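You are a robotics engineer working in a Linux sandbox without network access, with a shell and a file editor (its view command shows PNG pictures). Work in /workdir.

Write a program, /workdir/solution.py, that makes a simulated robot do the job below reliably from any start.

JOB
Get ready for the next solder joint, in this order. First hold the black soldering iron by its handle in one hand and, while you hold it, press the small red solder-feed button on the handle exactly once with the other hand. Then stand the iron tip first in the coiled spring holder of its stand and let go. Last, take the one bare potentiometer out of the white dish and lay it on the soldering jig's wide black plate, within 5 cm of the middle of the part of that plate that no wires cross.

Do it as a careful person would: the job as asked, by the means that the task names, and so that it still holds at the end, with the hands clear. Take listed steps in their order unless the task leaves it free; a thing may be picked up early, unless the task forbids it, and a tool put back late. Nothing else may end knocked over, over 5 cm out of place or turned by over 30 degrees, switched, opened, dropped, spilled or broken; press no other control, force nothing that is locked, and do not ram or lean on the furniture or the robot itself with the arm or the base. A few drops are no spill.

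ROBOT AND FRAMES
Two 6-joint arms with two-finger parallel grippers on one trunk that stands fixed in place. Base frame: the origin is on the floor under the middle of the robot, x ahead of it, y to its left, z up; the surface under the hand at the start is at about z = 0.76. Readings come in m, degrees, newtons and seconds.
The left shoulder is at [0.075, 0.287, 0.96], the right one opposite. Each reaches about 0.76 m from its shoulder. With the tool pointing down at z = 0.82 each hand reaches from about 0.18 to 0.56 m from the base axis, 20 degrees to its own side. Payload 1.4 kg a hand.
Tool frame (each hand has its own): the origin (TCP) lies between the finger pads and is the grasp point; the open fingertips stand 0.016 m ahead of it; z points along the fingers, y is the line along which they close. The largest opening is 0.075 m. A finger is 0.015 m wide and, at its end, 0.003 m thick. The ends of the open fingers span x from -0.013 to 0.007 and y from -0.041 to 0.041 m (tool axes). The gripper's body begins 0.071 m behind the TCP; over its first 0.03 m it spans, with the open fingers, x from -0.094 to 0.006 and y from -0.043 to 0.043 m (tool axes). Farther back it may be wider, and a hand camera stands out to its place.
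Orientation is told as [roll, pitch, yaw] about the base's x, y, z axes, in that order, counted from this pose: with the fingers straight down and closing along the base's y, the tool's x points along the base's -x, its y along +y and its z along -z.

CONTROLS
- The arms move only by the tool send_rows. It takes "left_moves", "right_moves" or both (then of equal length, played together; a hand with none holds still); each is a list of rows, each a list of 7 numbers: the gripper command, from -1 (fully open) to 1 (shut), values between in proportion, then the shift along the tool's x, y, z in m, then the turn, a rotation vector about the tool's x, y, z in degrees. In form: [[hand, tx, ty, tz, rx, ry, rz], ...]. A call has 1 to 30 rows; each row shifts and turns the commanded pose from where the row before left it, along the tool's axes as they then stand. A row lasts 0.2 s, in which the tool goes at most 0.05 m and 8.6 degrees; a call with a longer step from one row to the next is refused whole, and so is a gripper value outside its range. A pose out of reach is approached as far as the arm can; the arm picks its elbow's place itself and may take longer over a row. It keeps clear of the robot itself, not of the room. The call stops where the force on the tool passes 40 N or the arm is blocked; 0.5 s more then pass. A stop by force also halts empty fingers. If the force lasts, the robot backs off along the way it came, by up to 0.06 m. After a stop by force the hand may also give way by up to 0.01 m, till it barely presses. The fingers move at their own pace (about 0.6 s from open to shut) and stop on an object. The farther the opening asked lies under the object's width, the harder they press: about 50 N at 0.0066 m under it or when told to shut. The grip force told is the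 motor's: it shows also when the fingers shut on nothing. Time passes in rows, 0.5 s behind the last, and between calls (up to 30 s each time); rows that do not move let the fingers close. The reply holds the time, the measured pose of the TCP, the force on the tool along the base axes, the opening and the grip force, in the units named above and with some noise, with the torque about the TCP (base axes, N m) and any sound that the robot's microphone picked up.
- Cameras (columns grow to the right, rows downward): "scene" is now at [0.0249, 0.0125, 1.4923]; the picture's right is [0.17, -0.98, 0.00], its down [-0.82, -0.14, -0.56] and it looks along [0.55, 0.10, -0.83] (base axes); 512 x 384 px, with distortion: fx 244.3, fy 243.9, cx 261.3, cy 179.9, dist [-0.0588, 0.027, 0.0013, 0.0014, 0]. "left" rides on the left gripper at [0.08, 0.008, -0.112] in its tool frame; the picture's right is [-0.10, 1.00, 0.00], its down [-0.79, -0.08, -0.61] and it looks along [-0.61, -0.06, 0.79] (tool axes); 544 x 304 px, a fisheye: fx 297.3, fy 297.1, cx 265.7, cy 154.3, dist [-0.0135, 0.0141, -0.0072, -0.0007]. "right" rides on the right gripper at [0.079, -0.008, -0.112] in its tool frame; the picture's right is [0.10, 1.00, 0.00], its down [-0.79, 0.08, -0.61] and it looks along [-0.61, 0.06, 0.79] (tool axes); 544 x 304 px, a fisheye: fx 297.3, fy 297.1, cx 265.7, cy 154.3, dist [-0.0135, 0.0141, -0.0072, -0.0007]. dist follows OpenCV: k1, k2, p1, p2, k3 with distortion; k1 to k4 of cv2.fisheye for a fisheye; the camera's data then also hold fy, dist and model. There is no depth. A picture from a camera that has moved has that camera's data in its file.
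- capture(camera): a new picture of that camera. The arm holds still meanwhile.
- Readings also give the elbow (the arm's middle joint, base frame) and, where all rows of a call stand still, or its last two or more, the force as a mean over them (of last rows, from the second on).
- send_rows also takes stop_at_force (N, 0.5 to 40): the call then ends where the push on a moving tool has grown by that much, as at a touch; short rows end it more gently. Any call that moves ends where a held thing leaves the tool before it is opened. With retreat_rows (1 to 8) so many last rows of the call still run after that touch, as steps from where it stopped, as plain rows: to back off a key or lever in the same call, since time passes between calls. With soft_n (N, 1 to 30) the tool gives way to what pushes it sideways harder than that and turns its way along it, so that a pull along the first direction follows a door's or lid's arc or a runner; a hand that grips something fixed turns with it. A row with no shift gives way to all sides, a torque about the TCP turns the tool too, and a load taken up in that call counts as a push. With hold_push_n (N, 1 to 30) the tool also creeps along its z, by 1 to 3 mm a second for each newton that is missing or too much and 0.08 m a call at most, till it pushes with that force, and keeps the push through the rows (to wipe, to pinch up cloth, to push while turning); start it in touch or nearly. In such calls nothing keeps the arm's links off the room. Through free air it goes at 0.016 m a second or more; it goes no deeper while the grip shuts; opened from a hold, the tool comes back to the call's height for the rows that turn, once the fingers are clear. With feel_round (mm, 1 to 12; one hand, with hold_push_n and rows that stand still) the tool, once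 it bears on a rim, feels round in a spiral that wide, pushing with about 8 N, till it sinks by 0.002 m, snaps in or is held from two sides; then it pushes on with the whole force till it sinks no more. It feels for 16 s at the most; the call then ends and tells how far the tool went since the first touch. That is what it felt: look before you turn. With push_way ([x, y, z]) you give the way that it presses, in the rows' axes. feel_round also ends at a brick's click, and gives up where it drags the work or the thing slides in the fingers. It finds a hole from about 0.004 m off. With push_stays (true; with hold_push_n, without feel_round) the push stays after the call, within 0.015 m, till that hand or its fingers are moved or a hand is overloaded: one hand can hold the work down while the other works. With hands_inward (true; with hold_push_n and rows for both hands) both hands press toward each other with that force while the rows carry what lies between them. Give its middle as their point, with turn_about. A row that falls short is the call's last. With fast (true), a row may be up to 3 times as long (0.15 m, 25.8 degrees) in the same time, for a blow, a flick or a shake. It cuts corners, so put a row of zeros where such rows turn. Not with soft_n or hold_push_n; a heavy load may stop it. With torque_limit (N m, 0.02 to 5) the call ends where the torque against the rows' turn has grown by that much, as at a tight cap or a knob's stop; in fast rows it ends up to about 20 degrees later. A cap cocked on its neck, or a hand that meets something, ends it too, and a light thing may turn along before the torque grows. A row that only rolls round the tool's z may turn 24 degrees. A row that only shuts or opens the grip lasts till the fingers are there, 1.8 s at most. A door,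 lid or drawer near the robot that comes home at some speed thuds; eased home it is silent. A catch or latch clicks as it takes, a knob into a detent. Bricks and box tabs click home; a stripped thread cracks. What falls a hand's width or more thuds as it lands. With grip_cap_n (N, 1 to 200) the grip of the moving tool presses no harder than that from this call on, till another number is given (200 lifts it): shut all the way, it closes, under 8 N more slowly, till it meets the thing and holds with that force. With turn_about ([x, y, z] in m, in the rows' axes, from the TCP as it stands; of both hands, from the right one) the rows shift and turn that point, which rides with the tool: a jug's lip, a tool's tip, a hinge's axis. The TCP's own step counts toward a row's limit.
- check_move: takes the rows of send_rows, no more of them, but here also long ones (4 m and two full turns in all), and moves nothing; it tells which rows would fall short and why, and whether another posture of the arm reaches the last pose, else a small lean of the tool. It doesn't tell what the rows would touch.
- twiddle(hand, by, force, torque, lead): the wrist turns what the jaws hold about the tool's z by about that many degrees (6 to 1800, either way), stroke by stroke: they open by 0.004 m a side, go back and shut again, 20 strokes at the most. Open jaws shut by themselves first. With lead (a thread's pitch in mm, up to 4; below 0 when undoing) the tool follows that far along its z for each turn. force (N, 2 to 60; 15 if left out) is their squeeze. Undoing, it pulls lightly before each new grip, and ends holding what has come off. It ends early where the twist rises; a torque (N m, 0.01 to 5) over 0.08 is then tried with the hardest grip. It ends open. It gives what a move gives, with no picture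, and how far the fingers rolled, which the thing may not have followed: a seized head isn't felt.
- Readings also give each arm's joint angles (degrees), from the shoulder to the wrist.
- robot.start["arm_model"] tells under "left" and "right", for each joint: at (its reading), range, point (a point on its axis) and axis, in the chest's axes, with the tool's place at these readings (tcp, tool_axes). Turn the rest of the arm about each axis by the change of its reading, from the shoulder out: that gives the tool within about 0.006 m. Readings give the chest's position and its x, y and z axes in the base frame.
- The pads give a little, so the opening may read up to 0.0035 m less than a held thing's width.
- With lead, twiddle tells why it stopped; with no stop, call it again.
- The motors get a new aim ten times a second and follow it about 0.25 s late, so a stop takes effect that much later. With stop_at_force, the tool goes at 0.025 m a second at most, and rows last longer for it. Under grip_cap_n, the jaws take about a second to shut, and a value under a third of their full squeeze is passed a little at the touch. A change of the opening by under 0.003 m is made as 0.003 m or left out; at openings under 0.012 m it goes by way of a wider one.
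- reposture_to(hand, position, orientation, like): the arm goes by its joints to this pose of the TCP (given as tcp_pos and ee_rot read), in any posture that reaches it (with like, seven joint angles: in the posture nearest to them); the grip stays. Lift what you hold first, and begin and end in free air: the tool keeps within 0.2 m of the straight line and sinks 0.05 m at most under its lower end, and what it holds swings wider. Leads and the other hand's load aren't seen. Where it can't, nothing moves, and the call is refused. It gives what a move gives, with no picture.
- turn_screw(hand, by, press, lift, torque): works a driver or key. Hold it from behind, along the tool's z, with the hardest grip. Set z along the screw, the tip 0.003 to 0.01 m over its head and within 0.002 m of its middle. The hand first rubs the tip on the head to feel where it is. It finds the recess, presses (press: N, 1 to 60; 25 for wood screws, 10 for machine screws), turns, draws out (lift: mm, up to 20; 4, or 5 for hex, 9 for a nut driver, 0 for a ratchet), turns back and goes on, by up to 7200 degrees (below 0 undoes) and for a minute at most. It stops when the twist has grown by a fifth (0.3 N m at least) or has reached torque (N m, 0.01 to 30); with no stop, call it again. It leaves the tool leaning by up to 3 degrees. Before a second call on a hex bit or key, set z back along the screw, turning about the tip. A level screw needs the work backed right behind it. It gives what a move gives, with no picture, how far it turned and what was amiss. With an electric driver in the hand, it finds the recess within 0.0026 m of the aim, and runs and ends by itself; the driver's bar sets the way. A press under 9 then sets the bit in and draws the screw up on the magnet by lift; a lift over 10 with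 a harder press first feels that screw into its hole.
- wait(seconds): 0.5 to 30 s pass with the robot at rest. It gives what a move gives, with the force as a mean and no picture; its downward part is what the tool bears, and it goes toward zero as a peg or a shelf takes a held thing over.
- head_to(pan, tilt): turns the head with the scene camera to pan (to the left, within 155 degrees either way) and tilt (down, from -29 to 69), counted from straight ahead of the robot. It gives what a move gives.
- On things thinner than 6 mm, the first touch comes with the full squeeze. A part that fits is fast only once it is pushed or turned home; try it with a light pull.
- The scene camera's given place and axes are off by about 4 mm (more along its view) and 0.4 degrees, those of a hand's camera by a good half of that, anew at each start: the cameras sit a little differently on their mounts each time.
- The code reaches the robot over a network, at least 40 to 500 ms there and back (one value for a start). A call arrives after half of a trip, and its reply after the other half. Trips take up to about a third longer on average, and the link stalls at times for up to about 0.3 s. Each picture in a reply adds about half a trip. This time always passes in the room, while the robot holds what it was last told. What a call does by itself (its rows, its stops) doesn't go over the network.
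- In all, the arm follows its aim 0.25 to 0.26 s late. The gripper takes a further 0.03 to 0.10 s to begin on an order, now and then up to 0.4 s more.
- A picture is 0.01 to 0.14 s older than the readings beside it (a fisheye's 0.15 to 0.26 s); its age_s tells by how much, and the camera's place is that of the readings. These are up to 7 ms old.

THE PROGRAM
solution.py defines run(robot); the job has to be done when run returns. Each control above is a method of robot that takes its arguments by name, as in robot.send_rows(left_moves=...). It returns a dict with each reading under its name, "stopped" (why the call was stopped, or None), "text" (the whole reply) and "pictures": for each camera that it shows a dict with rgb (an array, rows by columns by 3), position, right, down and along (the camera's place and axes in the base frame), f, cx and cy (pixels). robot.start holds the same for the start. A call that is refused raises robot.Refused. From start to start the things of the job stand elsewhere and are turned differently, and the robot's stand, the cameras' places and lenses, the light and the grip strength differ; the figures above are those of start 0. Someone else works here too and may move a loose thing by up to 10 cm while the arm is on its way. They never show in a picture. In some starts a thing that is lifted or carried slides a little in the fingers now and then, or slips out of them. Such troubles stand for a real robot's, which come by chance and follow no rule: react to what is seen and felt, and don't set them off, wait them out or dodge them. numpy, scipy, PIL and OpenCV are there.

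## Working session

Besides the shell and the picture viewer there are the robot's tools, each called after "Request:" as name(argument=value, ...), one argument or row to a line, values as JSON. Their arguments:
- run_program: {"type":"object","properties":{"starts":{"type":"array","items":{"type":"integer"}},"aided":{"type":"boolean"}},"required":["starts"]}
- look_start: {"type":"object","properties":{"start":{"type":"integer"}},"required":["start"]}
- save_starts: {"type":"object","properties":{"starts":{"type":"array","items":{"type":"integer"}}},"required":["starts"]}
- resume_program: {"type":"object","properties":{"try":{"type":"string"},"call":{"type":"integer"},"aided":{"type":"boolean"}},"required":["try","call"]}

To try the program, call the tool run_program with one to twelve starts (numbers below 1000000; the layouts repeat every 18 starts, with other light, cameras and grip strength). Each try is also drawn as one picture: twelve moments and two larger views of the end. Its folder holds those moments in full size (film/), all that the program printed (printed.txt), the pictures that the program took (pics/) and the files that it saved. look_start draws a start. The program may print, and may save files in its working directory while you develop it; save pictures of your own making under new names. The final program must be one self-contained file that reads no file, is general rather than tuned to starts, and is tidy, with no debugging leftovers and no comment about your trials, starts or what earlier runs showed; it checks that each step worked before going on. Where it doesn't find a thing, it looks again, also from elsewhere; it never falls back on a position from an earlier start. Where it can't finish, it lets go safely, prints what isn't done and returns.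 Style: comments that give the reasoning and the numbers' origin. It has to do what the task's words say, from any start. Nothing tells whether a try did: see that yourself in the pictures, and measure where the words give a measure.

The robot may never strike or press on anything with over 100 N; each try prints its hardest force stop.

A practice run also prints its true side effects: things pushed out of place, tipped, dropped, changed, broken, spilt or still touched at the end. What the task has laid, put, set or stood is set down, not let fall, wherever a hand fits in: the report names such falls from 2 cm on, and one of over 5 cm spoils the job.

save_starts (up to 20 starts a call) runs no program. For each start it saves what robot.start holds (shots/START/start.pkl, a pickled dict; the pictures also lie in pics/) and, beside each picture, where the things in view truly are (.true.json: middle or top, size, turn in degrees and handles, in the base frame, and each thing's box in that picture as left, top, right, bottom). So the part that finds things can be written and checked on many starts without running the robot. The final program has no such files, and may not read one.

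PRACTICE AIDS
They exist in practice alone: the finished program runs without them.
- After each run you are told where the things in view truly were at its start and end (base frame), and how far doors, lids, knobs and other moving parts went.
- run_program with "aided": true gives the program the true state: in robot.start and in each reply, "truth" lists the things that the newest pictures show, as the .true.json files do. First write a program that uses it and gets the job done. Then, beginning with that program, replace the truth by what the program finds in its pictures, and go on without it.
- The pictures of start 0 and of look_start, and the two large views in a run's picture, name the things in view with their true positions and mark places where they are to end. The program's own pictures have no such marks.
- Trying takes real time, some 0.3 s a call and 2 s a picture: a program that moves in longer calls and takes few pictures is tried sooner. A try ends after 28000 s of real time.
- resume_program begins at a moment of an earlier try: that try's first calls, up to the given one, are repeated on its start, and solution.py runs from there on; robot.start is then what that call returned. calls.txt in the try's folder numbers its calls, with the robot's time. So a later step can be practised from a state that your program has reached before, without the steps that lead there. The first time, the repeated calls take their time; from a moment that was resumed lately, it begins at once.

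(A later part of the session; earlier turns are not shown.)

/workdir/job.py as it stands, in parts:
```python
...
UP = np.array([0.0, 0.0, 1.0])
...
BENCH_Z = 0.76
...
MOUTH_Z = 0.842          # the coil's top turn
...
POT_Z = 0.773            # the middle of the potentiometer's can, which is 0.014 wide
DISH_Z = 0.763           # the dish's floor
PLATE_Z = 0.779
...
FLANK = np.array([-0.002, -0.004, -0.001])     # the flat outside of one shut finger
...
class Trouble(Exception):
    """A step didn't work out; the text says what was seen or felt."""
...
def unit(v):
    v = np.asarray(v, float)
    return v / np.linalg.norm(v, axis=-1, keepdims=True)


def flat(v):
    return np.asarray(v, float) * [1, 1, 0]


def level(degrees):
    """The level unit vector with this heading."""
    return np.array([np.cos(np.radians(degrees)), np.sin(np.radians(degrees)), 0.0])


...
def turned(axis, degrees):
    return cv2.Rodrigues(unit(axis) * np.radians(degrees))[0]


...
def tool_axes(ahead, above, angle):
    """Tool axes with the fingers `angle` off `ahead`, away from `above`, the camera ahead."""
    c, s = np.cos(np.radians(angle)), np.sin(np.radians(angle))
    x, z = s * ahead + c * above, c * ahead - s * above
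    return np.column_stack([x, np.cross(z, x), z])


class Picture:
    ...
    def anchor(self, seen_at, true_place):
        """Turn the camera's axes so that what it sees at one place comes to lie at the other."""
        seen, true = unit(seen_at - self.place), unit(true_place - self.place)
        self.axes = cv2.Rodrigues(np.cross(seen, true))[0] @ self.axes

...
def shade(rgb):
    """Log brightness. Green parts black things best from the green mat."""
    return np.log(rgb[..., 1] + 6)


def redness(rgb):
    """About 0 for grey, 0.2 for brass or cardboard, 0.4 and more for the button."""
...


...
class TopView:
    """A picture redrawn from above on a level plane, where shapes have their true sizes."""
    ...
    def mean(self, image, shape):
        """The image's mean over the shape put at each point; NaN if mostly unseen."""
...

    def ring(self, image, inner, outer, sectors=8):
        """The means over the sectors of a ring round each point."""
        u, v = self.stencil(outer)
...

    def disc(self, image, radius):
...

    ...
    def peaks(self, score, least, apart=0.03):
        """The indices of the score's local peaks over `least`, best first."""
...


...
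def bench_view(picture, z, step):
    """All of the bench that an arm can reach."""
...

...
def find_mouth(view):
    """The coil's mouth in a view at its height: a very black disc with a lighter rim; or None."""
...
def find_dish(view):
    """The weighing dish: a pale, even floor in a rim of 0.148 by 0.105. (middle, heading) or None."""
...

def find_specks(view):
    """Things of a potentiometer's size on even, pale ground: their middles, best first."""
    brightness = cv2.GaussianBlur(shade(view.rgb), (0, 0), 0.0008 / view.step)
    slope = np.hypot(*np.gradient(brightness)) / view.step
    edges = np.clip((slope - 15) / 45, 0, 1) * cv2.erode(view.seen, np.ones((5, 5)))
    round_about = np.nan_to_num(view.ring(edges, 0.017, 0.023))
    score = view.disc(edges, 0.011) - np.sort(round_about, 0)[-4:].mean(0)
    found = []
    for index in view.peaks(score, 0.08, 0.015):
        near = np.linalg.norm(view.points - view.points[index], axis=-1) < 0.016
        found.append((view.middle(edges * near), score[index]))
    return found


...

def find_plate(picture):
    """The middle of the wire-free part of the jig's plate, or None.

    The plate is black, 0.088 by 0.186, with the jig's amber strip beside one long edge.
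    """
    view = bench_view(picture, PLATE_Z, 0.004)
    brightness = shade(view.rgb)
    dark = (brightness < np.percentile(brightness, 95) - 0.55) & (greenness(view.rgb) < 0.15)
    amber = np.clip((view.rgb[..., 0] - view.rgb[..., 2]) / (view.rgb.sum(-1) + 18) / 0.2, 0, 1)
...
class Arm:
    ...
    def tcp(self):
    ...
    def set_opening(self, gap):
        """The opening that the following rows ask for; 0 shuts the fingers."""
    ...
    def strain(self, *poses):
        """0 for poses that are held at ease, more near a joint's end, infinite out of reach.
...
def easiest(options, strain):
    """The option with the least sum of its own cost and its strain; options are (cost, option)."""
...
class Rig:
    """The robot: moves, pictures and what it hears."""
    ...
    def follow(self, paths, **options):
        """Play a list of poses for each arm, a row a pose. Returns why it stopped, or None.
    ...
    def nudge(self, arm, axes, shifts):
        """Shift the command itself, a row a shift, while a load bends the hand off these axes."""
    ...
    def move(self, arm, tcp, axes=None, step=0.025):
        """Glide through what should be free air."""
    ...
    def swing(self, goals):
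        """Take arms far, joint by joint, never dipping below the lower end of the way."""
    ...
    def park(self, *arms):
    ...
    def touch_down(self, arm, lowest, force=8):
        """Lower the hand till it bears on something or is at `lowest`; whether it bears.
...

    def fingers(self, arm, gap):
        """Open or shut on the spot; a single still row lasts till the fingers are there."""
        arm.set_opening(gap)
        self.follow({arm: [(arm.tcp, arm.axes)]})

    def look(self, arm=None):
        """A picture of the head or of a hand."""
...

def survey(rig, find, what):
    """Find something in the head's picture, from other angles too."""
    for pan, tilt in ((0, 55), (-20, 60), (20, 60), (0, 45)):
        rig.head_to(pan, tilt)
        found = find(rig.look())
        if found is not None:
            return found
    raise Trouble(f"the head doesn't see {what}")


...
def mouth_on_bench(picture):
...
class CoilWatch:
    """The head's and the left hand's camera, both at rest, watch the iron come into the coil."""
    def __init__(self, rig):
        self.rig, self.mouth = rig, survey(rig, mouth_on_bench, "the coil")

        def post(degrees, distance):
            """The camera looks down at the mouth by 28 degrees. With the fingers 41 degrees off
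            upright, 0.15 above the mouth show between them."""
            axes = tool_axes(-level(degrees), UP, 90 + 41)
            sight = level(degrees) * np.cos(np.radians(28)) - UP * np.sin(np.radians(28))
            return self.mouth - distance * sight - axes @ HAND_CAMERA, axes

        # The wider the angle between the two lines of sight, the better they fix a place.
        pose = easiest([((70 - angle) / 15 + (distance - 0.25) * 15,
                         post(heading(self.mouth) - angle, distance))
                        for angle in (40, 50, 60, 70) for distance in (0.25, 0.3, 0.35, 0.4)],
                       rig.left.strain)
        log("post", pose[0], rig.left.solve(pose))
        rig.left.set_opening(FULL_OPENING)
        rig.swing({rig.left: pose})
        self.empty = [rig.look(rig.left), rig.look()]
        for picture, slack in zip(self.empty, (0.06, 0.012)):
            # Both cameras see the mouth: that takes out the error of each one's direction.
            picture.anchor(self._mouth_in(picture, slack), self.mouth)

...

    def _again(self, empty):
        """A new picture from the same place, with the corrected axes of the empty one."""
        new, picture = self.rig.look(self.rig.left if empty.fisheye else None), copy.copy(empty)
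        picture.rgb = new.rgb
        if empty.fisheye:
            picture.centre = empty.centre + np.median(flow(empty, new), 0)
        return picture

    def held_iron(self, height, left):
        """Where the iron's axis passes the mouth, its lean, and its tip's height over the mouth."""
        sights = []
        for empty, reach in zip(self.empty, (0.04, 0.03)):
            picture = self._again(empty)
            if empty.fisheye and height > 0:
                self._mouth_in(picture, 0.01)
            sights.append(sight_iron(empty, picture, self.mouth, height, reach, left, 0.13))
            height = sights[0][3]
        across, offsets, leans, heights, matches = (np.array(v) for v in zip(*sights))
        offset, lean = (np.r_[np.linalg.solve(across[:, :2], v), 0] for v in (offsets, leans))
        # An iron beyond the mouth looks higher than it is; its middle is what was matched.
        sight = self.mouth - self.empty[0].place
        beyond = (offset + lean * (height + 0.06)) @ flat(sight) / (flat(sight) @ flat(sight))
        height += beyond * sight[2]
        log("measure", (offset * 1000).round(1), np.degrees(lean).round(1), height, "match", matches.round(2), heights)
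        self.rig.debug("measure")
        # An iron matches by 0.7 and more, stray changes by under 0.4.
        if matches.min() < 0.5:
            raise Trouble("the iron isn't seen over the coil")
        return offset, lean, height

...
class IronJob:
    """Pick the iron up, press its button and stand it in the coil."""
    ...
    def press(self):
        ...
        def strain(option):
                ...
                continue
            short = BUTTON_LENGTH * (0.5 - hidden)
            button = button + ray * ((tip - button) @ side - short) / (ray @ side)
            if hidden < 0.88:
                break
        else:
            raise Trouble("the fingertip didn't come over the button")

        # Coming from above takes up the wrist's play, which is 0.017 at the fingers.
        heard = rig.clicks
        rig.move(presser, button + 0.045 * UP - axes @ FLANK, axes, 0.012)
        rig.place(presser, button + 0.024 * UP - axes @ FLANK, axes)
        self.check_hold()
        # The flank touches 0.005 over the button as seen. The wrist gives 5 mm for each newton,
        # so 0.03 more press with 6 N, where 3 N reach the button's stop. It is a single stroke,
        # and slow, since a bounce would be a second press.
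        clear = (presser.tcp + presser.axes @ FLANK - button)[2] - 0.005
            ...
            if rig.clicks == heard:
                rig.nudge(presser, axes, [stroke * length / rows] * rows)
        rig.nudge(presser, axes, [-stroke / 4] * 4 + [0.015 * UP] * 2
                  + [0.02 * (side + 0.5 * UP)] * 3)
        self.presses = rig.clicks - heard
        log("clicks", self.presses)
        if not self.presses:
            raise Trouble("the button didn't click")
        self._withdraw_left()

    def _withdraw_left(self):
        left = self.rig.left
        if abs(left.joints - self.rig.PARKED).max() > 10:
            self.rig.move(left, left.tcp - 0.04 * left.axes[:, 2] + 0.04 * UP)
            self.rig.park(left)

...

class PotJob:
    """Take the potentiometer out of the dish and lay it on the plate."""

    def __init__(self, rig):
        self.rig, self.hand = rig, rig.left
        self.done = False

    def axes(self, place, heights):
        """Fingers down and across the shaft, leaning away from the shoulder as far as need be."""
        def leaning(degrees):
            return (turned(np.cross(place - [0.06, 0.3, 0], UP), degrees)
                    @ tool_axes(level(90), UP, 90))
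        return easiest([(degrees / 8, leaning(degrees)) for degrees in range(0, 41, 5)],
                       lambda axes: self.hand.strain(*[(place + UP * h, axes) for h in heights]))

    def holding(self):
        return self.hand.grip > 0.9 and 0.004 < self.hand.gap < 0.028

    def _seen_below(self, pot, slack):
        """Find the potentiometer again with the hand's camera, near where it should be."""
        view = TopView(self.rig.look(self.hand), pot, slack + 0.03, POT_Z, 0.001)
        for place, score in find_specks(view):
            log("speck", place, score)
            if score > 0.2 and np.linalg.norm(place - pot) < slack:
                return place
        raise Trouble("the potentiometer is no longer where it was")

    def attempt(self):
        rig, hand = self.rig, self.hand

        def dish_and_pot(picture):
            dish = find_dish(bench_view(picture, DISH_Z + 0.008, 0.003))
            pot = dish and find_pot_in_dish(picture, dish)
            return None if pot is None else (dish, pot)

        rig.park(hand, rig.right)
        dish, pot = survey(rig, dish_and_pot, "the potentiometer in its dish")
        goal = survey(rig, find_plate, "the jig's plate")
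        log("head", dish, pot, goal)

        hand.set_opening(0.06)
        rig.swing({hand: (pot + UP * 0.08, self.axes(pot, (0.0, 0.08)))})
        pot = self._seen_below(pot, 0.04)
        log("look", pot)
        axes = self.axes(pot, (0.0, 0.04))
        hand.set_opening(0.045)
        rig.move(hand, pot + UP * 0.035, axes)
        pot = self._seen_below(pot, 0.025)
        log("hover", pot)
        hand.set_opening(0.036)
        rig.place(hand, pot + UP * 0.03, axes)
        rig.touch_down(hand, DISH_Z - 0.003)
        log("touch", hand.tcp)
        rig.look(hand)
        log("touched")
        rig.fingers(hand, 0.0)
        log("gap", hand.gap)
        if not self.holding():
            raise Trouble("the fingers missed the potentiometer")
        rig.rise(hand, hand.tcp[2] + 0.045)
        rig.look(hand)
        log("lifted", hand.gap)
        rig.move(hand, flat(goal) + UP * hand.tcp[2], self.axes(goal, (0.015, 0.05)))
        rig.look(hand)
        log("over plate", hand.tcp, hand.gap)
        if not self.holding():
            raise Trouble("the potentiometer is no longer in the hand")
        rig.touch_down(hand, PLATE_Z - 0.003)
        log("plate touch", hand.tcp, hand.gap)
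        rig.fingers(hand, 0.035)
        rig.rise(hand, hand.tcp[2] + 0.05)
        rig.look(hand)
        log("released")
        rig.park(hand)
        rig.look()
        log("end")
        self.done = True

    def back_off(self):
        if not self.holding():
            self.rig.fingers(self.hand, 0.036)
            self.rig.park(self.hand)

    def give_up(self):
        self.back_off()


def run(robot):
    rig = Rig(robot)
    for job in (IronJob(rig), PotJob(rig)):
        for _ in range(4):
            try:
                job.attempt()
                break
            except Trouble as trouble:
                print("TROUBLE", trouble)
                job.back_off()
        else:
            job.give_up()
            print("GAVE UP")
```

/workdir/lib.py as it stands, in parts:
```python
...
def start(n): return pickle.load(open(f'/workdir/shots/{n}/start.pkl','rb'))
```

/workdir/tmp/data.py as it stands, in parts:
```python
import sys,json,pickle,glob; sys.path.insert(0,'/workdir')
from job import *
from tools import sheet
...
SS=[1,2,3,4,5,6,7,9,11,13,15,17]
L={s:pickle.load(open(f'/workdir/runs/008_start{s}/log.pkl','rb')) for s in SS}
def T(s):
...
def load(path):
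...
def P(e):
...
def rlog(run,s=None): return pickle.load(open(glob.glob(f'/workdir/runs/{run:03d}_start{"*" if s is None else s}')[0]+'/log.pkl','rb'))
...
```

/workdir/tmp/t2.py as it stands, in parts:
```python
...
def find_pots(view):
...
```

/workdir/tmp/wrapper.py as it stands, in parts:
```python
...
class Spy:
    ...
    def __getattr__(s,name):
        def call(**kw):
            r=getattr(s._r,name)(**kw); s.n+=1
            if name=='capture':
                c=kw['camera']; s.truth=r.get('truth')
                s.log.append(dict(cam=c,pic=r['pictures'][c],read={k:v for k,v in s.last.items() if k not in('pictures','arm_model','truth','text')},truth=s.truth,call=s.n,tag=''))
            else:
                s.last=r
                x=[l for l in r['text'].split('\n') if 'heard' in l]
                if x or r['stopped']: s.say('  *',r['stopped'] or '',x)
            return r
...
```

```bash
cd /workdir; python - <<'EOF'
p='src/b_vision.py'; s=open(p).read()
old=s[s.index("def find_specks(view):"):s.index("def find_plate(picture):")]
new='''def find_pots(picture, middle, half, z=POT_Z):
    """Specks like a bare potentiometer round a place: (place, score), best first.

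    Such a speck has edges in all directions within 0.011, even ground round it and no red or
    yellow wire. A hand's camera scores the potentiometer 0.35 and more, the head 0.15 and more.
    """
    view = TopView(picture, middle, half + 0.025, z, 0.001)
    brightness = cv2.GaussianBlur(shade(view.rgb + 20), (0, 0), 0.8)
    gx, gy = np.gradient(brightness)
    slope = np.hypot(gx, gy) + 1e-9
    edges = np.clip((slope - 0.012) / 0.036, 0, 1) * cv2.erode(view.seen, np.ones((5, 5)))
    one_way = np.hypot(*(view.disc(edges * part / slope ** 2, 0.011)
                         for part in (gx * gx - gy * gy, 2 * gx * gy)))
    round_about = np.sort(np.nan_to_num(view.ring(edges, 0.017, 0.023)), 0)[3:-1].mean(0)
    wires = 12 * view.disc(np.maximum(redness(view.rgb) - 0.1, 0), 0.018)
    score = view.disc(edges, 0.011) - one_way - round_about - wires
    found = []
    for index in view.peaks(score, 0.1, 0.015):
        place = view.middle(edges * (np.linalg.norm(view.points - view.points[index], axis=-1) < 0.014))
        if np.linalg.norm(flat(place - middle)) < half:
            found.append((place, score[index]))
    return found


'''
s=s.replace(old,new); open(p,'w').write(s)

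p='src/d_job.py'; s=open(p).read()
old=s[s.index("        for picture, slack in zip(self.empty, (0.06, 0.012)):"):s.index("    def _again(self, empty):")]
new='''        for picture, slack in zip(self.empty, (12.0, 1.0)):
            # Both cameras see the mouth: that takes out the error of each one's direction.
            picture.anchor(self._mouth_in(picture, slack), self.mouth)

    def _mouth_in(self, picture, slack):
        """A point on the line of sight to the mouth, at most `slack` degrees off the expected one."""
        expected = unit(self.mouth - picture.place)
        # To a camera that points some degrees off, the mouth has its true size on another level.
        for rise in (0.0, 0.025, -0.025):
            seen = find_mouth(TopView(picture, self.mouth, 0.09, MOUTH_Z + rise, 0.001))
            if seen is not None and unit(seen - picture.place) @ expected > np.cos(np.radians(slack)):
                return seen
        raise Trouble("the coil is no longer where it was")

'''
s=s.replace(old,new)
s=s.replace("                self._mouth_in(picture, 0.01)\n","                self._mouth_in(picture, 2.0)\n")

# split press
old=s[s.index("        # Coming from above takes up the wrist's play"):s.index("    def _withdraw_left(self):")]
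new='''        self._stroke(button, side, axes)
        self._withdraw_left()

    def _stroke(self, button, side, axes):
        rig, presser = self.rig, self.rig.left
'''+old.replace("        self._withdraw_left()\n","")
s=s.replace(old,new)

old=s[s.index("class PotJob:"):]
new='''class PotJob:
    """Take the potentiometer out of the dish and lay it on the plate."""

    # Its speck includes the shaft. With the speck here, in tool axes, the pads cover the can.
    SPECK_X = -0.004

    def __init__(self, rig):
        self.rig, self.hand = rig, rig.left
        rig.park(rig.left, rig.right)
        rig.head_to(*HEAD_POSES[0])
        self.untouched = rig.look()    # tells later which specks are new
        self.last = None               # where the potentiometer last was
        self.goal = None

    def axes(self, place, heights):
        """Fingers down and across the shaft, leaning away from the shoulder as far as need be."""
        def leaning(degrees):
            return (turned(np.cross(place - self.hand.points[0], UP), degrees)
                    @ tool_axes(level(90), UP, 90))
        return easiest([(degrees / 8, leaning(degrees)) for degrees in range(0, 41, 5)],
                       lambda axes: self.hand.strain(*[(place + UP * h, axes) for h in heights]))

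    def holding(self):
        return self.hand.grip > 0.9 and 0.004 < self.hand.gap < 0.028

    def check_hold(self):
        if not self.holding():
            raise Trouble("the potentiometer is not in the hand")

    def attempt(self):
        if not self.holding():
            self.rig.park(self.hand, self.rig.right)
            self.goal = survey(self.rig, find_plate, "the jig's plate")
            self.pick()
        self.lay()

    def _likely_places(self, picture):
        """The specks in the dish, then new ones near where the potentiometer last was; or None."""
        places, near = [], self.last
        dish = find_dish(bench_view(picture, DISH_Z + 0.008, 0.003))
        if dish is not None:
            middle, degrees = dish
            near = middle if near is None else near
            places = [place for place, _ in find_pots(picture, middle, 0.08)
                      if abs((place - middle) @ level(degrees)) < 0.067
                      and abs((place - middle) @ level(degrees + 90)) < 0.042][:2]
        if near is not None:
            then = find_pots(self.untouched, near, 0.17)
            places += [place for place, score in find_pots(picture, near, 0.15)
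                       if not any(np.linalg.norm(place - old) < 0.012 and was > score / 2
                                  for old, was in then)][:3]
        return places or None

    def _seen_below(self, pot, slack):
        """The hand's camera finds the potentiometer near where it should be, or None."""
        found = find_pots(self.rig.look(self.hand), pot, slack, pot[2])
        log("specks", [(p.round(4).tolist(), round(float(q), 2)) for p, q in found])
        return min((place for place, score in found if score > 0.3),
                   key=lambda place: np.linalg.norm(place - pot), default=None)

    def _find_again(self, pot, slack):
        self.last = self._seen_below(pot, slack)
        if self.last is None:
            self.last = pot
            raise Trouble("the potentiometer is no longer where it was")
        return self.last

    def pick(self):
        rig, hand = self.rig, self.hand
        hand.set_opening(0.06)
        for guess in survey(rig, self._likely_places, "the potentiometer"):
            log("head pot", guess, self.goal)
            rig.swing({hand: (guess + UP * 0.08, self.axes(guess, (0.0, 0.08)))})
            pot = self._seen_below(guess, 0.035)
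            if pot is not None:
                break
        else:
            raise Trouble("the left hand doesn't see the potentiometer")
        axes = self.axes(pot, (0.0, 0.04))
        hand.set_opening(0.045)
        rig.move(hand, pot + UP * 0.04, axes)
        pot = self._find_again(pot, 0.025)

        def over_it(height):
            """The TCP at this height, over where the fingers' ends straddle the can."""
            return flat(pot - axes @ [self.SPECK_X, 0, 0.006]) + UP * height

        # The hand's true height is up to 0.01 off its reading, which shifts what its slanting
        # camera sees by as much. So the fingertips feel for the ground, and it looks again there.
        hand.set_opening(0.038)
        height = POT_Z + 0.033
        for _ in range(4):
            rig.place(hand, over_it(height), axes)
            rig.touch_down(hand, BENCH_Z - 0.005)
            ends = hand.tcp + [[0, y * hand.gap / 2, 0.016] for y in (-1, 1)] @ hand.axes.T
            pot = self._find_again(flat(hand.tcp) + UP * (ends[:, 2].min() + POT_Z - DISH_Z), 0.025)
            x, y, _ = (pot - hand.tcp) @ hand.axes
            log("touch", hand.tcp, "pot in tool", (pot - hand.tcp) @ hand.axes * 1000)
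            if abs(x - self.SPECK_X) < 0.005 and abs(y) < 0.008:
                break
            height = hand.tcp[2] + 0.008
            rig.move(hand, flat(hand.tcp) + UP * height, step=0.008)
        else:
            raise Trouble("the fingers didn't come round the potentiometer")
        # Shut slowly, since a hard pinch on the round can would flick it away.
        rig.fingers(hand, 0.0, grip_cap_n=7)
        log("gap", hand.gap)
        self.check_hold()
        rig.fingers(hand, 0.0, grip_cap_n=25)
        log("gap", hand.gap)
        self.check_hold()
        self.ground = hand.tcp[2]
        rig.rise(hand, self.ground + 0.042)    # the dish's rim and the plate are 0.018 higher

    def lay(self):
        rig, hand = self.rig, self.hand
        self.check_hold()
        axes = self.axes(self.goal, (0.015, 0.05))
        rig.move(hand, flat(self.goal) + UP * max(hand.tcp[2], PLATE_Z + 0.04), axes)
        self.check_hold()
        below = TopView(rig.look(hand), self.goal, 0.03, PLATE_Z, 0.002)
        log("over plate", hand.tcp, hand.gap)
        rig.touch_down(hand, BENCH_Z)
        log("plate touch", hand.tcp, hand.gap)
        self.check_hold()
        rig.fingers(hand, 0.035)
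        self.last = hand.tcp
        rig.move(hand, hand.tcp + UP * 0.03, step=0.01)
        rig.park(hand)

        def laid(picture):
            goal = find_plate(picture)
            found = [] if goal is None else find_pots(picture, goal, 0.035, PLATE_Z + 0.008)
            log("laid", goal, found)
            return True if any(score > 0.2 for _, score in found) else None

        survey(rig, laid, "the potentiometer in the middle of the plate")

    def back_off(self):
        if self.hand.grip > 0.9:
            self.last = self.hand.tcp
        if not self.holding():
            self.rig.fingers(self.hand, 0.036)
            self.rig.park(self.hand)

    def give_up(self):
        self.back_off()


def run(robot):
    rig = Rig(robot)
    for job in (IronJob(rig), PotJob(rig)):
        for _ in range(4):
            try:
                job.attempt()
                break
            except Trouble as trouble:
                print("TROUBLE", trouble)
                job.back_off()
        else:
            job.give_up()
            print("GAVE UP")
'''
s=s.replace(old,new)
s=s.replace('''def survey(rig, find, what):
    """Find something in the head's picture, from other angles too."""
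    for pan, tilt in ((0, 55), (-20, 60), (20, 60), (0, 45)):''','''HEAD_POSES = [(0, 55), (-20, 60), (20, 60), (0, 45)]    # pan and tilt; the first shows all


def survey(rig, find, what):
    """Find something in the head's picture, from other angles too."""
    for pan, tilt in HEAD_POSES:''')
open(p,'w').write(s)
p='src/c_motion.py'; s=open(p).read()
s=s.replace('''    def fingers(self, arm, gap):''','''    def fingers(self, arm, gap, **options):''').replace("self.follow({arm: [(arm.tcp, arm.axes)]})","self.follow({arm: [(arm.tcp, arm.axes)]}, **options)")
open(p,'w').write(s)
EOF
./build.sh
cat > tmp/lab.py <<'EOF'
# press lab: appended to the wrapper
from job import *
class Lab(IronJob):
    def _stroke(self, button, side, axes):
        rig, presser = self.rig, self.rig.left
        down=0.15*side-UP; ahead=axes[:,0]
        job.log('joints',presser.joints,self.hand.joints)
        for off in (0,0.004,-0.004):
            for kind in 'ABCDE':
                b=button+off*ahead
                rig.move(presser, b + 0.045 * UP - axes @ FLANK, axes, 0.012)
                rig.place(presser, b + 0.024 * UP - axes @ FLANK, axes)
                self.check_hold()
                clear = (presser.tcp + presser.axes @ FLANK - b)[2] - 0.005
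                D=clear+0.03; z0=self.hand.tcp; l0=presser.tcp
                steps={'A':[D/17]*17,'B':[D/8]*8,'C':[D/3]*3,'D':[(clear+0.002)/7]*7+[0,0.028],'E':[(clear+0.002)/7]*7+[0.014]*2}[kind]
                c0=rig.clicks
                rig.nudge(presser,axes,[d*down for d in steps]); c1=rig.clicks
                z1=self.hand.tcp; l1=presser.tcp
                r=rig.robot.capture(camera='right'); now=[t['now'] for t in r['truth'] if t['name']=='solder feed button']
                rig.nudge(presser,axes,[-D*down/3]*3+[0.01*UP]); c2=rig.clicks
                job.log('stroke',kind,off,'clicks',c1-c0,c2-c1,now,'right moved',((z1-z0)*1000).round(1),'left',((l1-l0)*1000).round(1),round(clear*1000))
        self.presses=1
    def stand(self): self.give_up()
job.IronJob=Lab
EOF
cat tmp/wrapper.py tmp/lab.py | sed 's/^from job import \*/from job import *; run0=job.run/' > solution.py
python - <<'EOF'
s=open('/workdir/solution.py').read()
s=s.replace("def run(robot):","def wrapped(robot):")+"\nrun=wrapped\n"
s=s.replace("if x or r['stopped']: s.say","if r['stopped'] and 'grown' not in r['stopped']: s.say")
open('/workdir/solution.py','w').write(s)
EOF
python -c "import solution; print(solution.run, solution.job.IronJob)"; grep -h "stopped" runs/017_start1/dev.txt | head -2
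cd tmp; python -c "
from data import *
import job,time
job.log=print
class R:
    def capture(s,camera): return {'pictures':{'scene':rlog(17,5)[0]['pic']}}
    def head_to(s,**k): return {**s.start,'stopped':None}
    def send_rows(s,**k): return {**s.start,'stopped':None}
r=R(); r.start=pickle.load(open('../shots/5/start.pkl','rb'))
pj=PotJob(Rig(r)); M=rlog(17,5)
for i in (45,54,63,64,65,66):
    t=time.time(); print(i,pj._likely_places(P(M[i])),time.time()-t)
for s in SS:
    pj.untouched=P(L[s][0]); print(s,T(s)['pot'],pj._likely_places(P(L[s][0])))
M=rlog(17,7); w=CoilWatch.__new__(CoilWatch); w.mouth=mouth_on_bench(P(M[15])); print(w._mouth_in(P(M[17]),12),w._mouth_in(P(M[18]),1))
"
```

```text
<function wrapped at 0x7ff333f98a40> <class 'solution.Lab'>
[c14 p4 t23.0]   * stopped in row 11 (right hand): the force on the tool changed by as much as was asked; the commanded pose now lies on the row's line, as far along as the tool got []
[c15 p4 t24.6]   * stopped in row 4 (right hand): the force on the tool changed by as much as was asked; the commanded pose now lies on the row's line, as far along as the tool got []
45 [array([0.619, 0.24 , 0.773]), array([0.575, 0.329, 0.773]), array([0.601, 0.122, 0.773])] 2.3324525356292725
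54 [array([0.627, 0.332, 0.773]), array([0.599, 0.122, 0.773]), array([0.59 , 0.339, 0.773])] 2.2978453636169434
63 [array([0.497, 0.309, 0.773]), array([0.63 , 0.336, 0.773])] 2.19539737701416
64 [array([0.735, 0.173, 0.773]), array([0.625, 0.327, 0.773]), array([0.497, 0.307, 0.773])] 2.2731239795684814
65 [array([0.625, 0.332, 0.773]), array([0.625, 0.332, 0.773]), array([0.493, 0.308, 0.773]), array([0.59 , 0.337, 0.773])] 2.2878365516662598
66 [array([0.69 , 0.194, 0.773]), array([0.498, 0.307, 0.773]), array([0.684, 0.344, 0.773])] 2.336728096008301
1 [0.42  0.186 0.773] [array([0.419, 0.179, 0.773])]
2 [0.47  0.186 0.773] [array([0.471, 0.176, 0.773])]
3 [0.52  0.236 0.773] [array([0.531, 0.237, 0.773])]
4 [0.57  0.236 0.773] [array([0.575, 0.229, 0.773])]
5 [0.62  0.236 0.773] [array([0.618, 0.24 , 0.773]), array([0.576, 0.328, 0.773])]
6 [0.47  0.186 0.773] [array([0.466, 0.186, 0.773])]
7 [0.57  0.286 0.773] [array([0.572, 0.293, 0.773])]
9 [0.52  0.236 0.773] [array([0.522, 0.235, 0.773]), array([0.479, 0.328, 0.773])]
11 [0.47  0.336 0.773] [array([0.46 , 0.331, 0.773])]
13 [0.42  0.236 0.773] [array([0.41 , 0.233, 0.773])]
15 [0.52  0.286 0.773] [array([0.526, 0.293, 0.773])]
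17 [0.47  0.186 0.773] [array([0.464, 0.182, 0.773]), array([0.42 , 0.275, 0.773])]
[ 0.647 -0.172  0.842] [ 0.621 -0.111  0.842]
```

```bash
cd /workdir; sed -i "s/'grown' not in/'as was asked' not in/" solution.py; python -c "import solution"
```

```text
(no output)
```

Request:
run_program(
  starts=[5,19,20,22,23,24,25,26,29,31,32,35],
  aided=true,
)

```text
start 5: the program ran to its end; ended at 332 s after 265 calls; force stops 0; side effects: none; picture: runs/018_start5/film.png
truly, at the start (base frame, m): soldering iron middle [0.443, -0.255, 0.771], turned 105.0 degrees; solder feed button middle [0.447, -0.254, 0.782], slid to -0.0 (shut 0.0, open 0.002); spring holder top [0.664, -0.166, 0.777], turned -90.0 degrees; jig-held potentiometer middle [0.62, 0.236, 0.773], turned -90.0 degrees; black jig plate top [0.48, 0.045, 0.779], turned -95.0 degrees; jig-held potentiometer middle [0.445, -0.002, 0.772], turned -95.0 degrees; short paper sheet middle [0.487, -0.208, 0.76], its own corners [[0.411, -0.126, 0.76], [0.397, -0.266, 0.761], [0.561, -0.284, 0.76], [0.579, -0.156, 0.76]], 100% lying open; lead plug middle [0.477, 0.106, 0.763], turned to -0.2 degrees (shut 0.0, open 100.0); jig-held potentiometer middle [0.461, -0.004, 0.772], turned -95.0 degrees; jig-held potentiometer middle [0.476, -0.005, 0.772], turned -95.0 degrees; jig-held potentiometer middle [0.492, -0.006, 0.772], turned -95.0 degrees; jig-held potentiometer middle [0.508, -0.008, 0.772], turned -95.0 degrees; soldering jig middle [0.519, -0.004, 0.77], turned -95.0 degrees; lower paper sheet middle [0.528, -0.095, 0.76], its own corners [[0.426, 0.012, 0.76], [0.405, -0.178, 0.761], [0.63, -0.204, 0.76], [0.65, -0.011, 0.76]], 100% lying open; pen cap middle [0.557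, -0.202, 0.763], turned 95.0 degrees; jig-held potentiometer middle [0.523, -0.009, 0.772], turned -95.0 degrees
truly, at the end (base frame, m): soldering iron middle [0.449, -0.253, 0.771], turned 107.0 degrees; solder feed button middle [0.453, -0.252, 0.782], slid to -0.0 (shut 0.0, open 0.002); spring holder top [0.664, -0.166, 0.777], turned -90.0 degrees; jig-held potentiometer middle [0.625, 0.151, 0.769], turned 88.0 degrees; black jig plate top [0.48, 0.045, 0.779], turned -95.0 degrees; lead dish middle [0.505, 0.59, 0.773], turned -90.0 degrees; iron cable middle [0.533, -0.605, 0.764]; solder feed tube middle [0.518, -0.638, 0.763]; lead wire middle [0.516, 0.272, 0.762], turned to -0.5 degrees (shut 0.0, open 100.0); red wire end middle [0.464, 0.21, 0.762], turned to 0.0 degrees (shut 0.0, open 40.0); yellow wire end middle [0.467, 0.21, 0.762], turned to -0.0 degrees (shut 0.0, open 40.0); lead wire middle [0.527, 0.273, 0.762], turned to -0.1 degrees (shut 0.0, open 100.0); cream card sheet middle [0.554, 0.312, 0.76], its own corners [[0.414, 0.502, 0.76], [0.41, 0.132, 0.76], [0.693, 0.122, 0.761], [0.697, 0.492, 0.76]], 100% lying open; lead wire middle [0.526, 0.261, 0.762], turned to 0.4 degrees (shut 0.0, open 100.0); lead wire middle [0.522, 0.255, 0.762], turned to -0.7 degrees (shut 0.0, open 100.0); wire lead middle [0.466, 0.205, 0.762], turned 95.0 degrees
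truly, parts that move: solder feed button slides from 0 (shut) to 2 (open) mm: -0 at the start, -0 to 2 on the way, -0 at the end; lead plug turns from 0 (shut) to 100 (open) degrees: -0.2 at the start, -0.2 to -0.2 on the way, -0.2 at the end; lead plug turns from 0 (shut) to 100 (open) degrees: -0 at the start, -0 to -0 on the way, -0 at the end; lead plug turns from 0 (shut) to 100 (open) degrees: -0 at the start, -0 to -0 on the way, -0 at the end; lead plug turns from 0 (shut) to 100 (open) degrees: -0 at the start, -0 to -0 on the way, -0 at the end; lead wire turns from 0 (shut) to 100 (open) degrees: 0 at the start, 0 to 0 on the way, 0 at the end; lead plug turns from 0 (shut) to 100 (open) degrees: -0 at the start, -0 to -0 on the way, -0 at the end; lead wire turns from 0 (shut) to 100 (open) degrees: -0 at the start, -0 to -0 on the way, -0 at the end

start 19: the program ran to its end; ended at 235 s after 182 calls; force stops 0; side effects: wired pot was pushed out of place; wired pot was pushed out of place; wired pot was pushed out of place; picture: runs/018_start19/film.png
truly, at the start (base frame, m): soldering iron middle [0.269, -0.314, 0.771], turned 102.0 degrees; solder feed button middle [0.273, -0.312, 0.782], slid to -0.0 (shut 0.0, open 0.002); spring holder top [0.464, -0.216, 0.777], turned -90.0 degrees; jig-held potentiometer middle [0.42, 0.186, 0.773], turned -90.0 degrees; black jig plate top [0.28, -0.005, 0.779], turned -95.0 degrees; lead wire middle [0.352, 0.029, 0.78], turned to -0.0 degrees (shut 0.0, open 100.0); jig-held potentiometer middle [0.261, -0.054, 0.772], turned -95.0 degrees; jig-held potentiometer middle [0.276, -0.055, 0.772], turned -95.0 degrees; jig-held potentiometer middle [0.245, -0.052, 0.772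], turned -95.0 degrees; soldering jig middle [0.319, -0.054, 0.77], turned -95.0 degrees; jig-held potentiometer middle [0.292, -0.056, 0.772], turned -95.0 degrees; lead wire middle [0.355, -0.028, 0.78], turned to -0.7 degrees (shut 0.0, open 100.0); lead plug middle [0.277, 0.056, 0.763], turned to -0.1 degrees (shut 0.0, open 100.0); jig-held potentiometer middle [0.307, -0.058, 0.772], turned -95.0 degrees; potentiometer shaft middle [0.26, -0.066, 0.77], turned to 150.0 degrees (shut 0.0, open 300.0); potentiometer shaft middle [0.275, -0.067, 0.77], turned to 150.0 degrees (shut 0.0, open 300.0)
truly, at the end (base frame, m): soldering iron middle [0.271, -0.311, 0.771], turned 103.0 degrees; solder feed button middle [0.275, -0.31, 0.782], slid to -0.0 (shut 0.0, open 0.002); spring holder top [0.464, -0.216, 0.777], turned -90.0 degrees; jig-held potentiometer middle [0.298, -0.024, 0.787], turned -80.0 degrees; black jig plate top [0.281, -0.004, 0.779], turned -95.0 degrees; lead dish middle [0.305, 0.54, 0.773], turned -90.0 degrees; kitchen scale tare button middle [0.249, 0.67, 0.779], slid to -0.0 (shut 0.0, open 0.002); iron cable middle [0.334, -0.66, 0.764]; packing tape roll middle [0.413, -0.324, 0.797], turned -90.0 degrees; solder feed tube middle [0.306, -0.683, 0.763]; heat dial middle [0.47, -0.566, 0.795], turned to 162.0 degrees (shut 0.0, open 270.0); spare solder spool middle [0.47, -0.495, 0.775], turned -90.0 degrees; short paper sheet middle [0.287, -0.258, 0.76], its own corners [[0.21, -0.176, 0.76], [0.197, -0.316, 0.76], [0.361, -0.334, 0.76], [0.379, -0.206, 0.76]], 100% lying open; feed dial middle [0.47, -0.615, 0.795], turned to 90.0 degrees (shut 0.0, open 270.0); cream card sheet middle [0.354, 0.262, 0.76], its own corners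 [[0.214, 0.452, 0.76], [0.21, 0.082, 0.76], [0.493, 0.072, 0.761], [0.497, 0.442, 0.76]], 100% lying open; station power switch middle [0.477, -0.666, 0.835], turned to -13.0 degrees (shut -13.0, open 13.0)
truly, parts that move: solder feed button slides from 0 (shut) to 2 (open) mm: -0 at the start, -0 to 2 on the way, -0 at the end; lead wire turns from 0 (shut) to 100 (open) degrees: -0 at the start, -0 to -0 on the way, -0 at the end; lead wire turns from 0 (shut) to 100 (open) degrees: -0.7 at the start, -0.7 to -0.7 on the way, -0.7 at the end; lead plug turns from 0 (shut) to 100 (open) degrees: -0.1 at the start, -0.1 to 0 on the way, 0 at the end; potentiometer shaft turns from 0 (shut) to 300 (open) degrees: 150 at the start, 150 to 150 on the way, 150 at the end; potentiometer shaft turns from 0 (shut) to 300 (open) degrees: 150 at the start, 150 to 150 on the way, 150 at the end; lead plug turns from 0 (shut) to 100 (open) degrees: -0 at the start, -0 to -0 on the way, -0 at the end; lead wire turns from 0 (shut) to 100 (open) degrees: 0 at the start, 0 to 0 on the way, 0 at the end

start 20: the program ran to its end; ended at 281 s after 174 calls; force stops 1, the hardest at 40 N; side effects: none; picture: runs/018_start20/film.png
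truly, at the start (base frame, m): soldering iron middle [0.312, -0.301, 0.771], turned 66.0 degrees; solder feed button middle [0.316, -0.302, 0.782], slid to -0.0 (shut 0.0, open 0.002); spring holder top [0.514, -0.216, 0.777], turned -90.0 degrees; jig-held potentiometer middle [0.47, 0.186, 0.773], turned -90.0 degrees; black jig plate top [0.33, -0.005, 0.779], turned -95.0 degrees; jig-held potentiometer middle [0.295, -0.052, 0.772], turned -95.0 degrees; jig-held potentiometer middle [0.311, -0.054, 0.772], turned -95.0 degrees; potentiometer shaft middle [0.294, -0.064, 0.77], turned to 150.0 degrees (shut 0.0, open 300.0); potentiometer shaft middle [0.31, -0.066, 0.77], turned to 150.0 degrees (shut 0.0, open 300.0); jig-held potentiometer middle [0.326, -0.055, 0.772], turned -95.0 degrees; jig-held potentiometer middle [0.342, -0.056, 0.772], turned -95.0 degrees; jig-held potentiometer middle [0.357, -0.058, 0.772], turned -95.0 degrees; lead plug middle [0.327, 0.056, 0.763], turned to -0.1 degrees (shut 0.0, open 100.0); soldering jig middle [0.369, -0.054, 0.77], turned -95.0 degrees; jig-held potentiometer middle [0.373, -0.059, 0.772], turned -95.0 degrees; lead wire middle [0.324, 0.08, 0.762], turned to 0.0 degrees (shut 0.0, open 100.0)
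truly, at the end (base frame, m): soldering iron middle [0.311, -0.298, 0.771], turned 68.0 degrees; solder feed button middle [0.314, -0.299, 0.782], slid to -0.0 (shut 0.0, open 0.002); spring holder top [0.514, -0.216, 0.777], turned -90.0 degrees; jig-held potentiometer middle [0.343, -0.013, 0.787], turned -92.0 degrees; black jig plate top [0.331, -0.003, 0.779], turned -96.0 degrees; lead dish middle [0.355, 0.54, 0.773], turned -90.0 degrees; kitchen scale tare button middle [0.299, 0.67, 0.779], slid to -0.0 (shut 0.0, open 0.002); iron cable middle [0.361, -0.654, 0.764]; short paper sheet middle [0.337, -0.258, 0.76], its own corners [[0.261, -0.175, 0.76], [0.247, -0.316, 0.761], [0.411, -0.335, 0.76], [0.429, -0.206, 0.76]], 100% lying open; packing tape roll middle [0.463, -0.324, 0.797], turned -90.0 degrees; solder feed tube middle [0.357, -0.678, 0.763]; spare solder spool middle [0.52, -0.495, 0.775], turned -90.0 degrees; heat dial middle [0.52, -0.566, 0.795], turned to 162.0 degrees (shut 0.0, open 270.0); pen cap middle [0.407, -0.252, 0.763], turned 94.0 degrees; cream card sheet middle [0.404, 0.262, 0.76], its own corners [[0.264, 0.452, 0.76], [0.26, 0.082, 0.76], [0.543, 0.072, 0.761], [0.547, 0.442, 0.76]], 100% lying open; circuit board middle [0.467, -0.314, 0.761], turned -97.0 degrees
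truly, parts that move: solder feed button slides from 0 (shut) to 2 (open) mm: -0 at the start, -0 to 2 on the way, -0 at the end; potentiometer shaft turns from 0 (shut) to 300 (open) degrees: 150 at the start, 150 to 150 on the way, 150 at the end; potentiometer shaft turns from 0 (shut) to 300 (open) degrees: 150 at the start, 150 to 150 on the way, 150 at the end; lead plug turns from 0 (shut) to 100 (open) degrees: -0.1 at the start, -0.3 to -0 on the way, -0.3 at the end; lead wire turns from 0 (shut) to 100 (open) degrees: 0 at the start, 0 to 0 on the way, 0 at the end; lead plug turns from 0 (shut) to 100 (open) degrees: -0 at the start, -0 to -0 on the way, -0 at the end; lead plug turns from 0 (shut) to 100 (open) degrees: -0 at the start, -0 to -0 on the way, -0 at the end; lead wire turns from 0 (shut) to 100 (open) degrees: 0 at the start, 0 to 0 on the way, 0 at the end

start 22: the program ran to its end; ended at 313 s after 229 calls; force stops 0; side effects: none; picture: runs/018_start22/film.png
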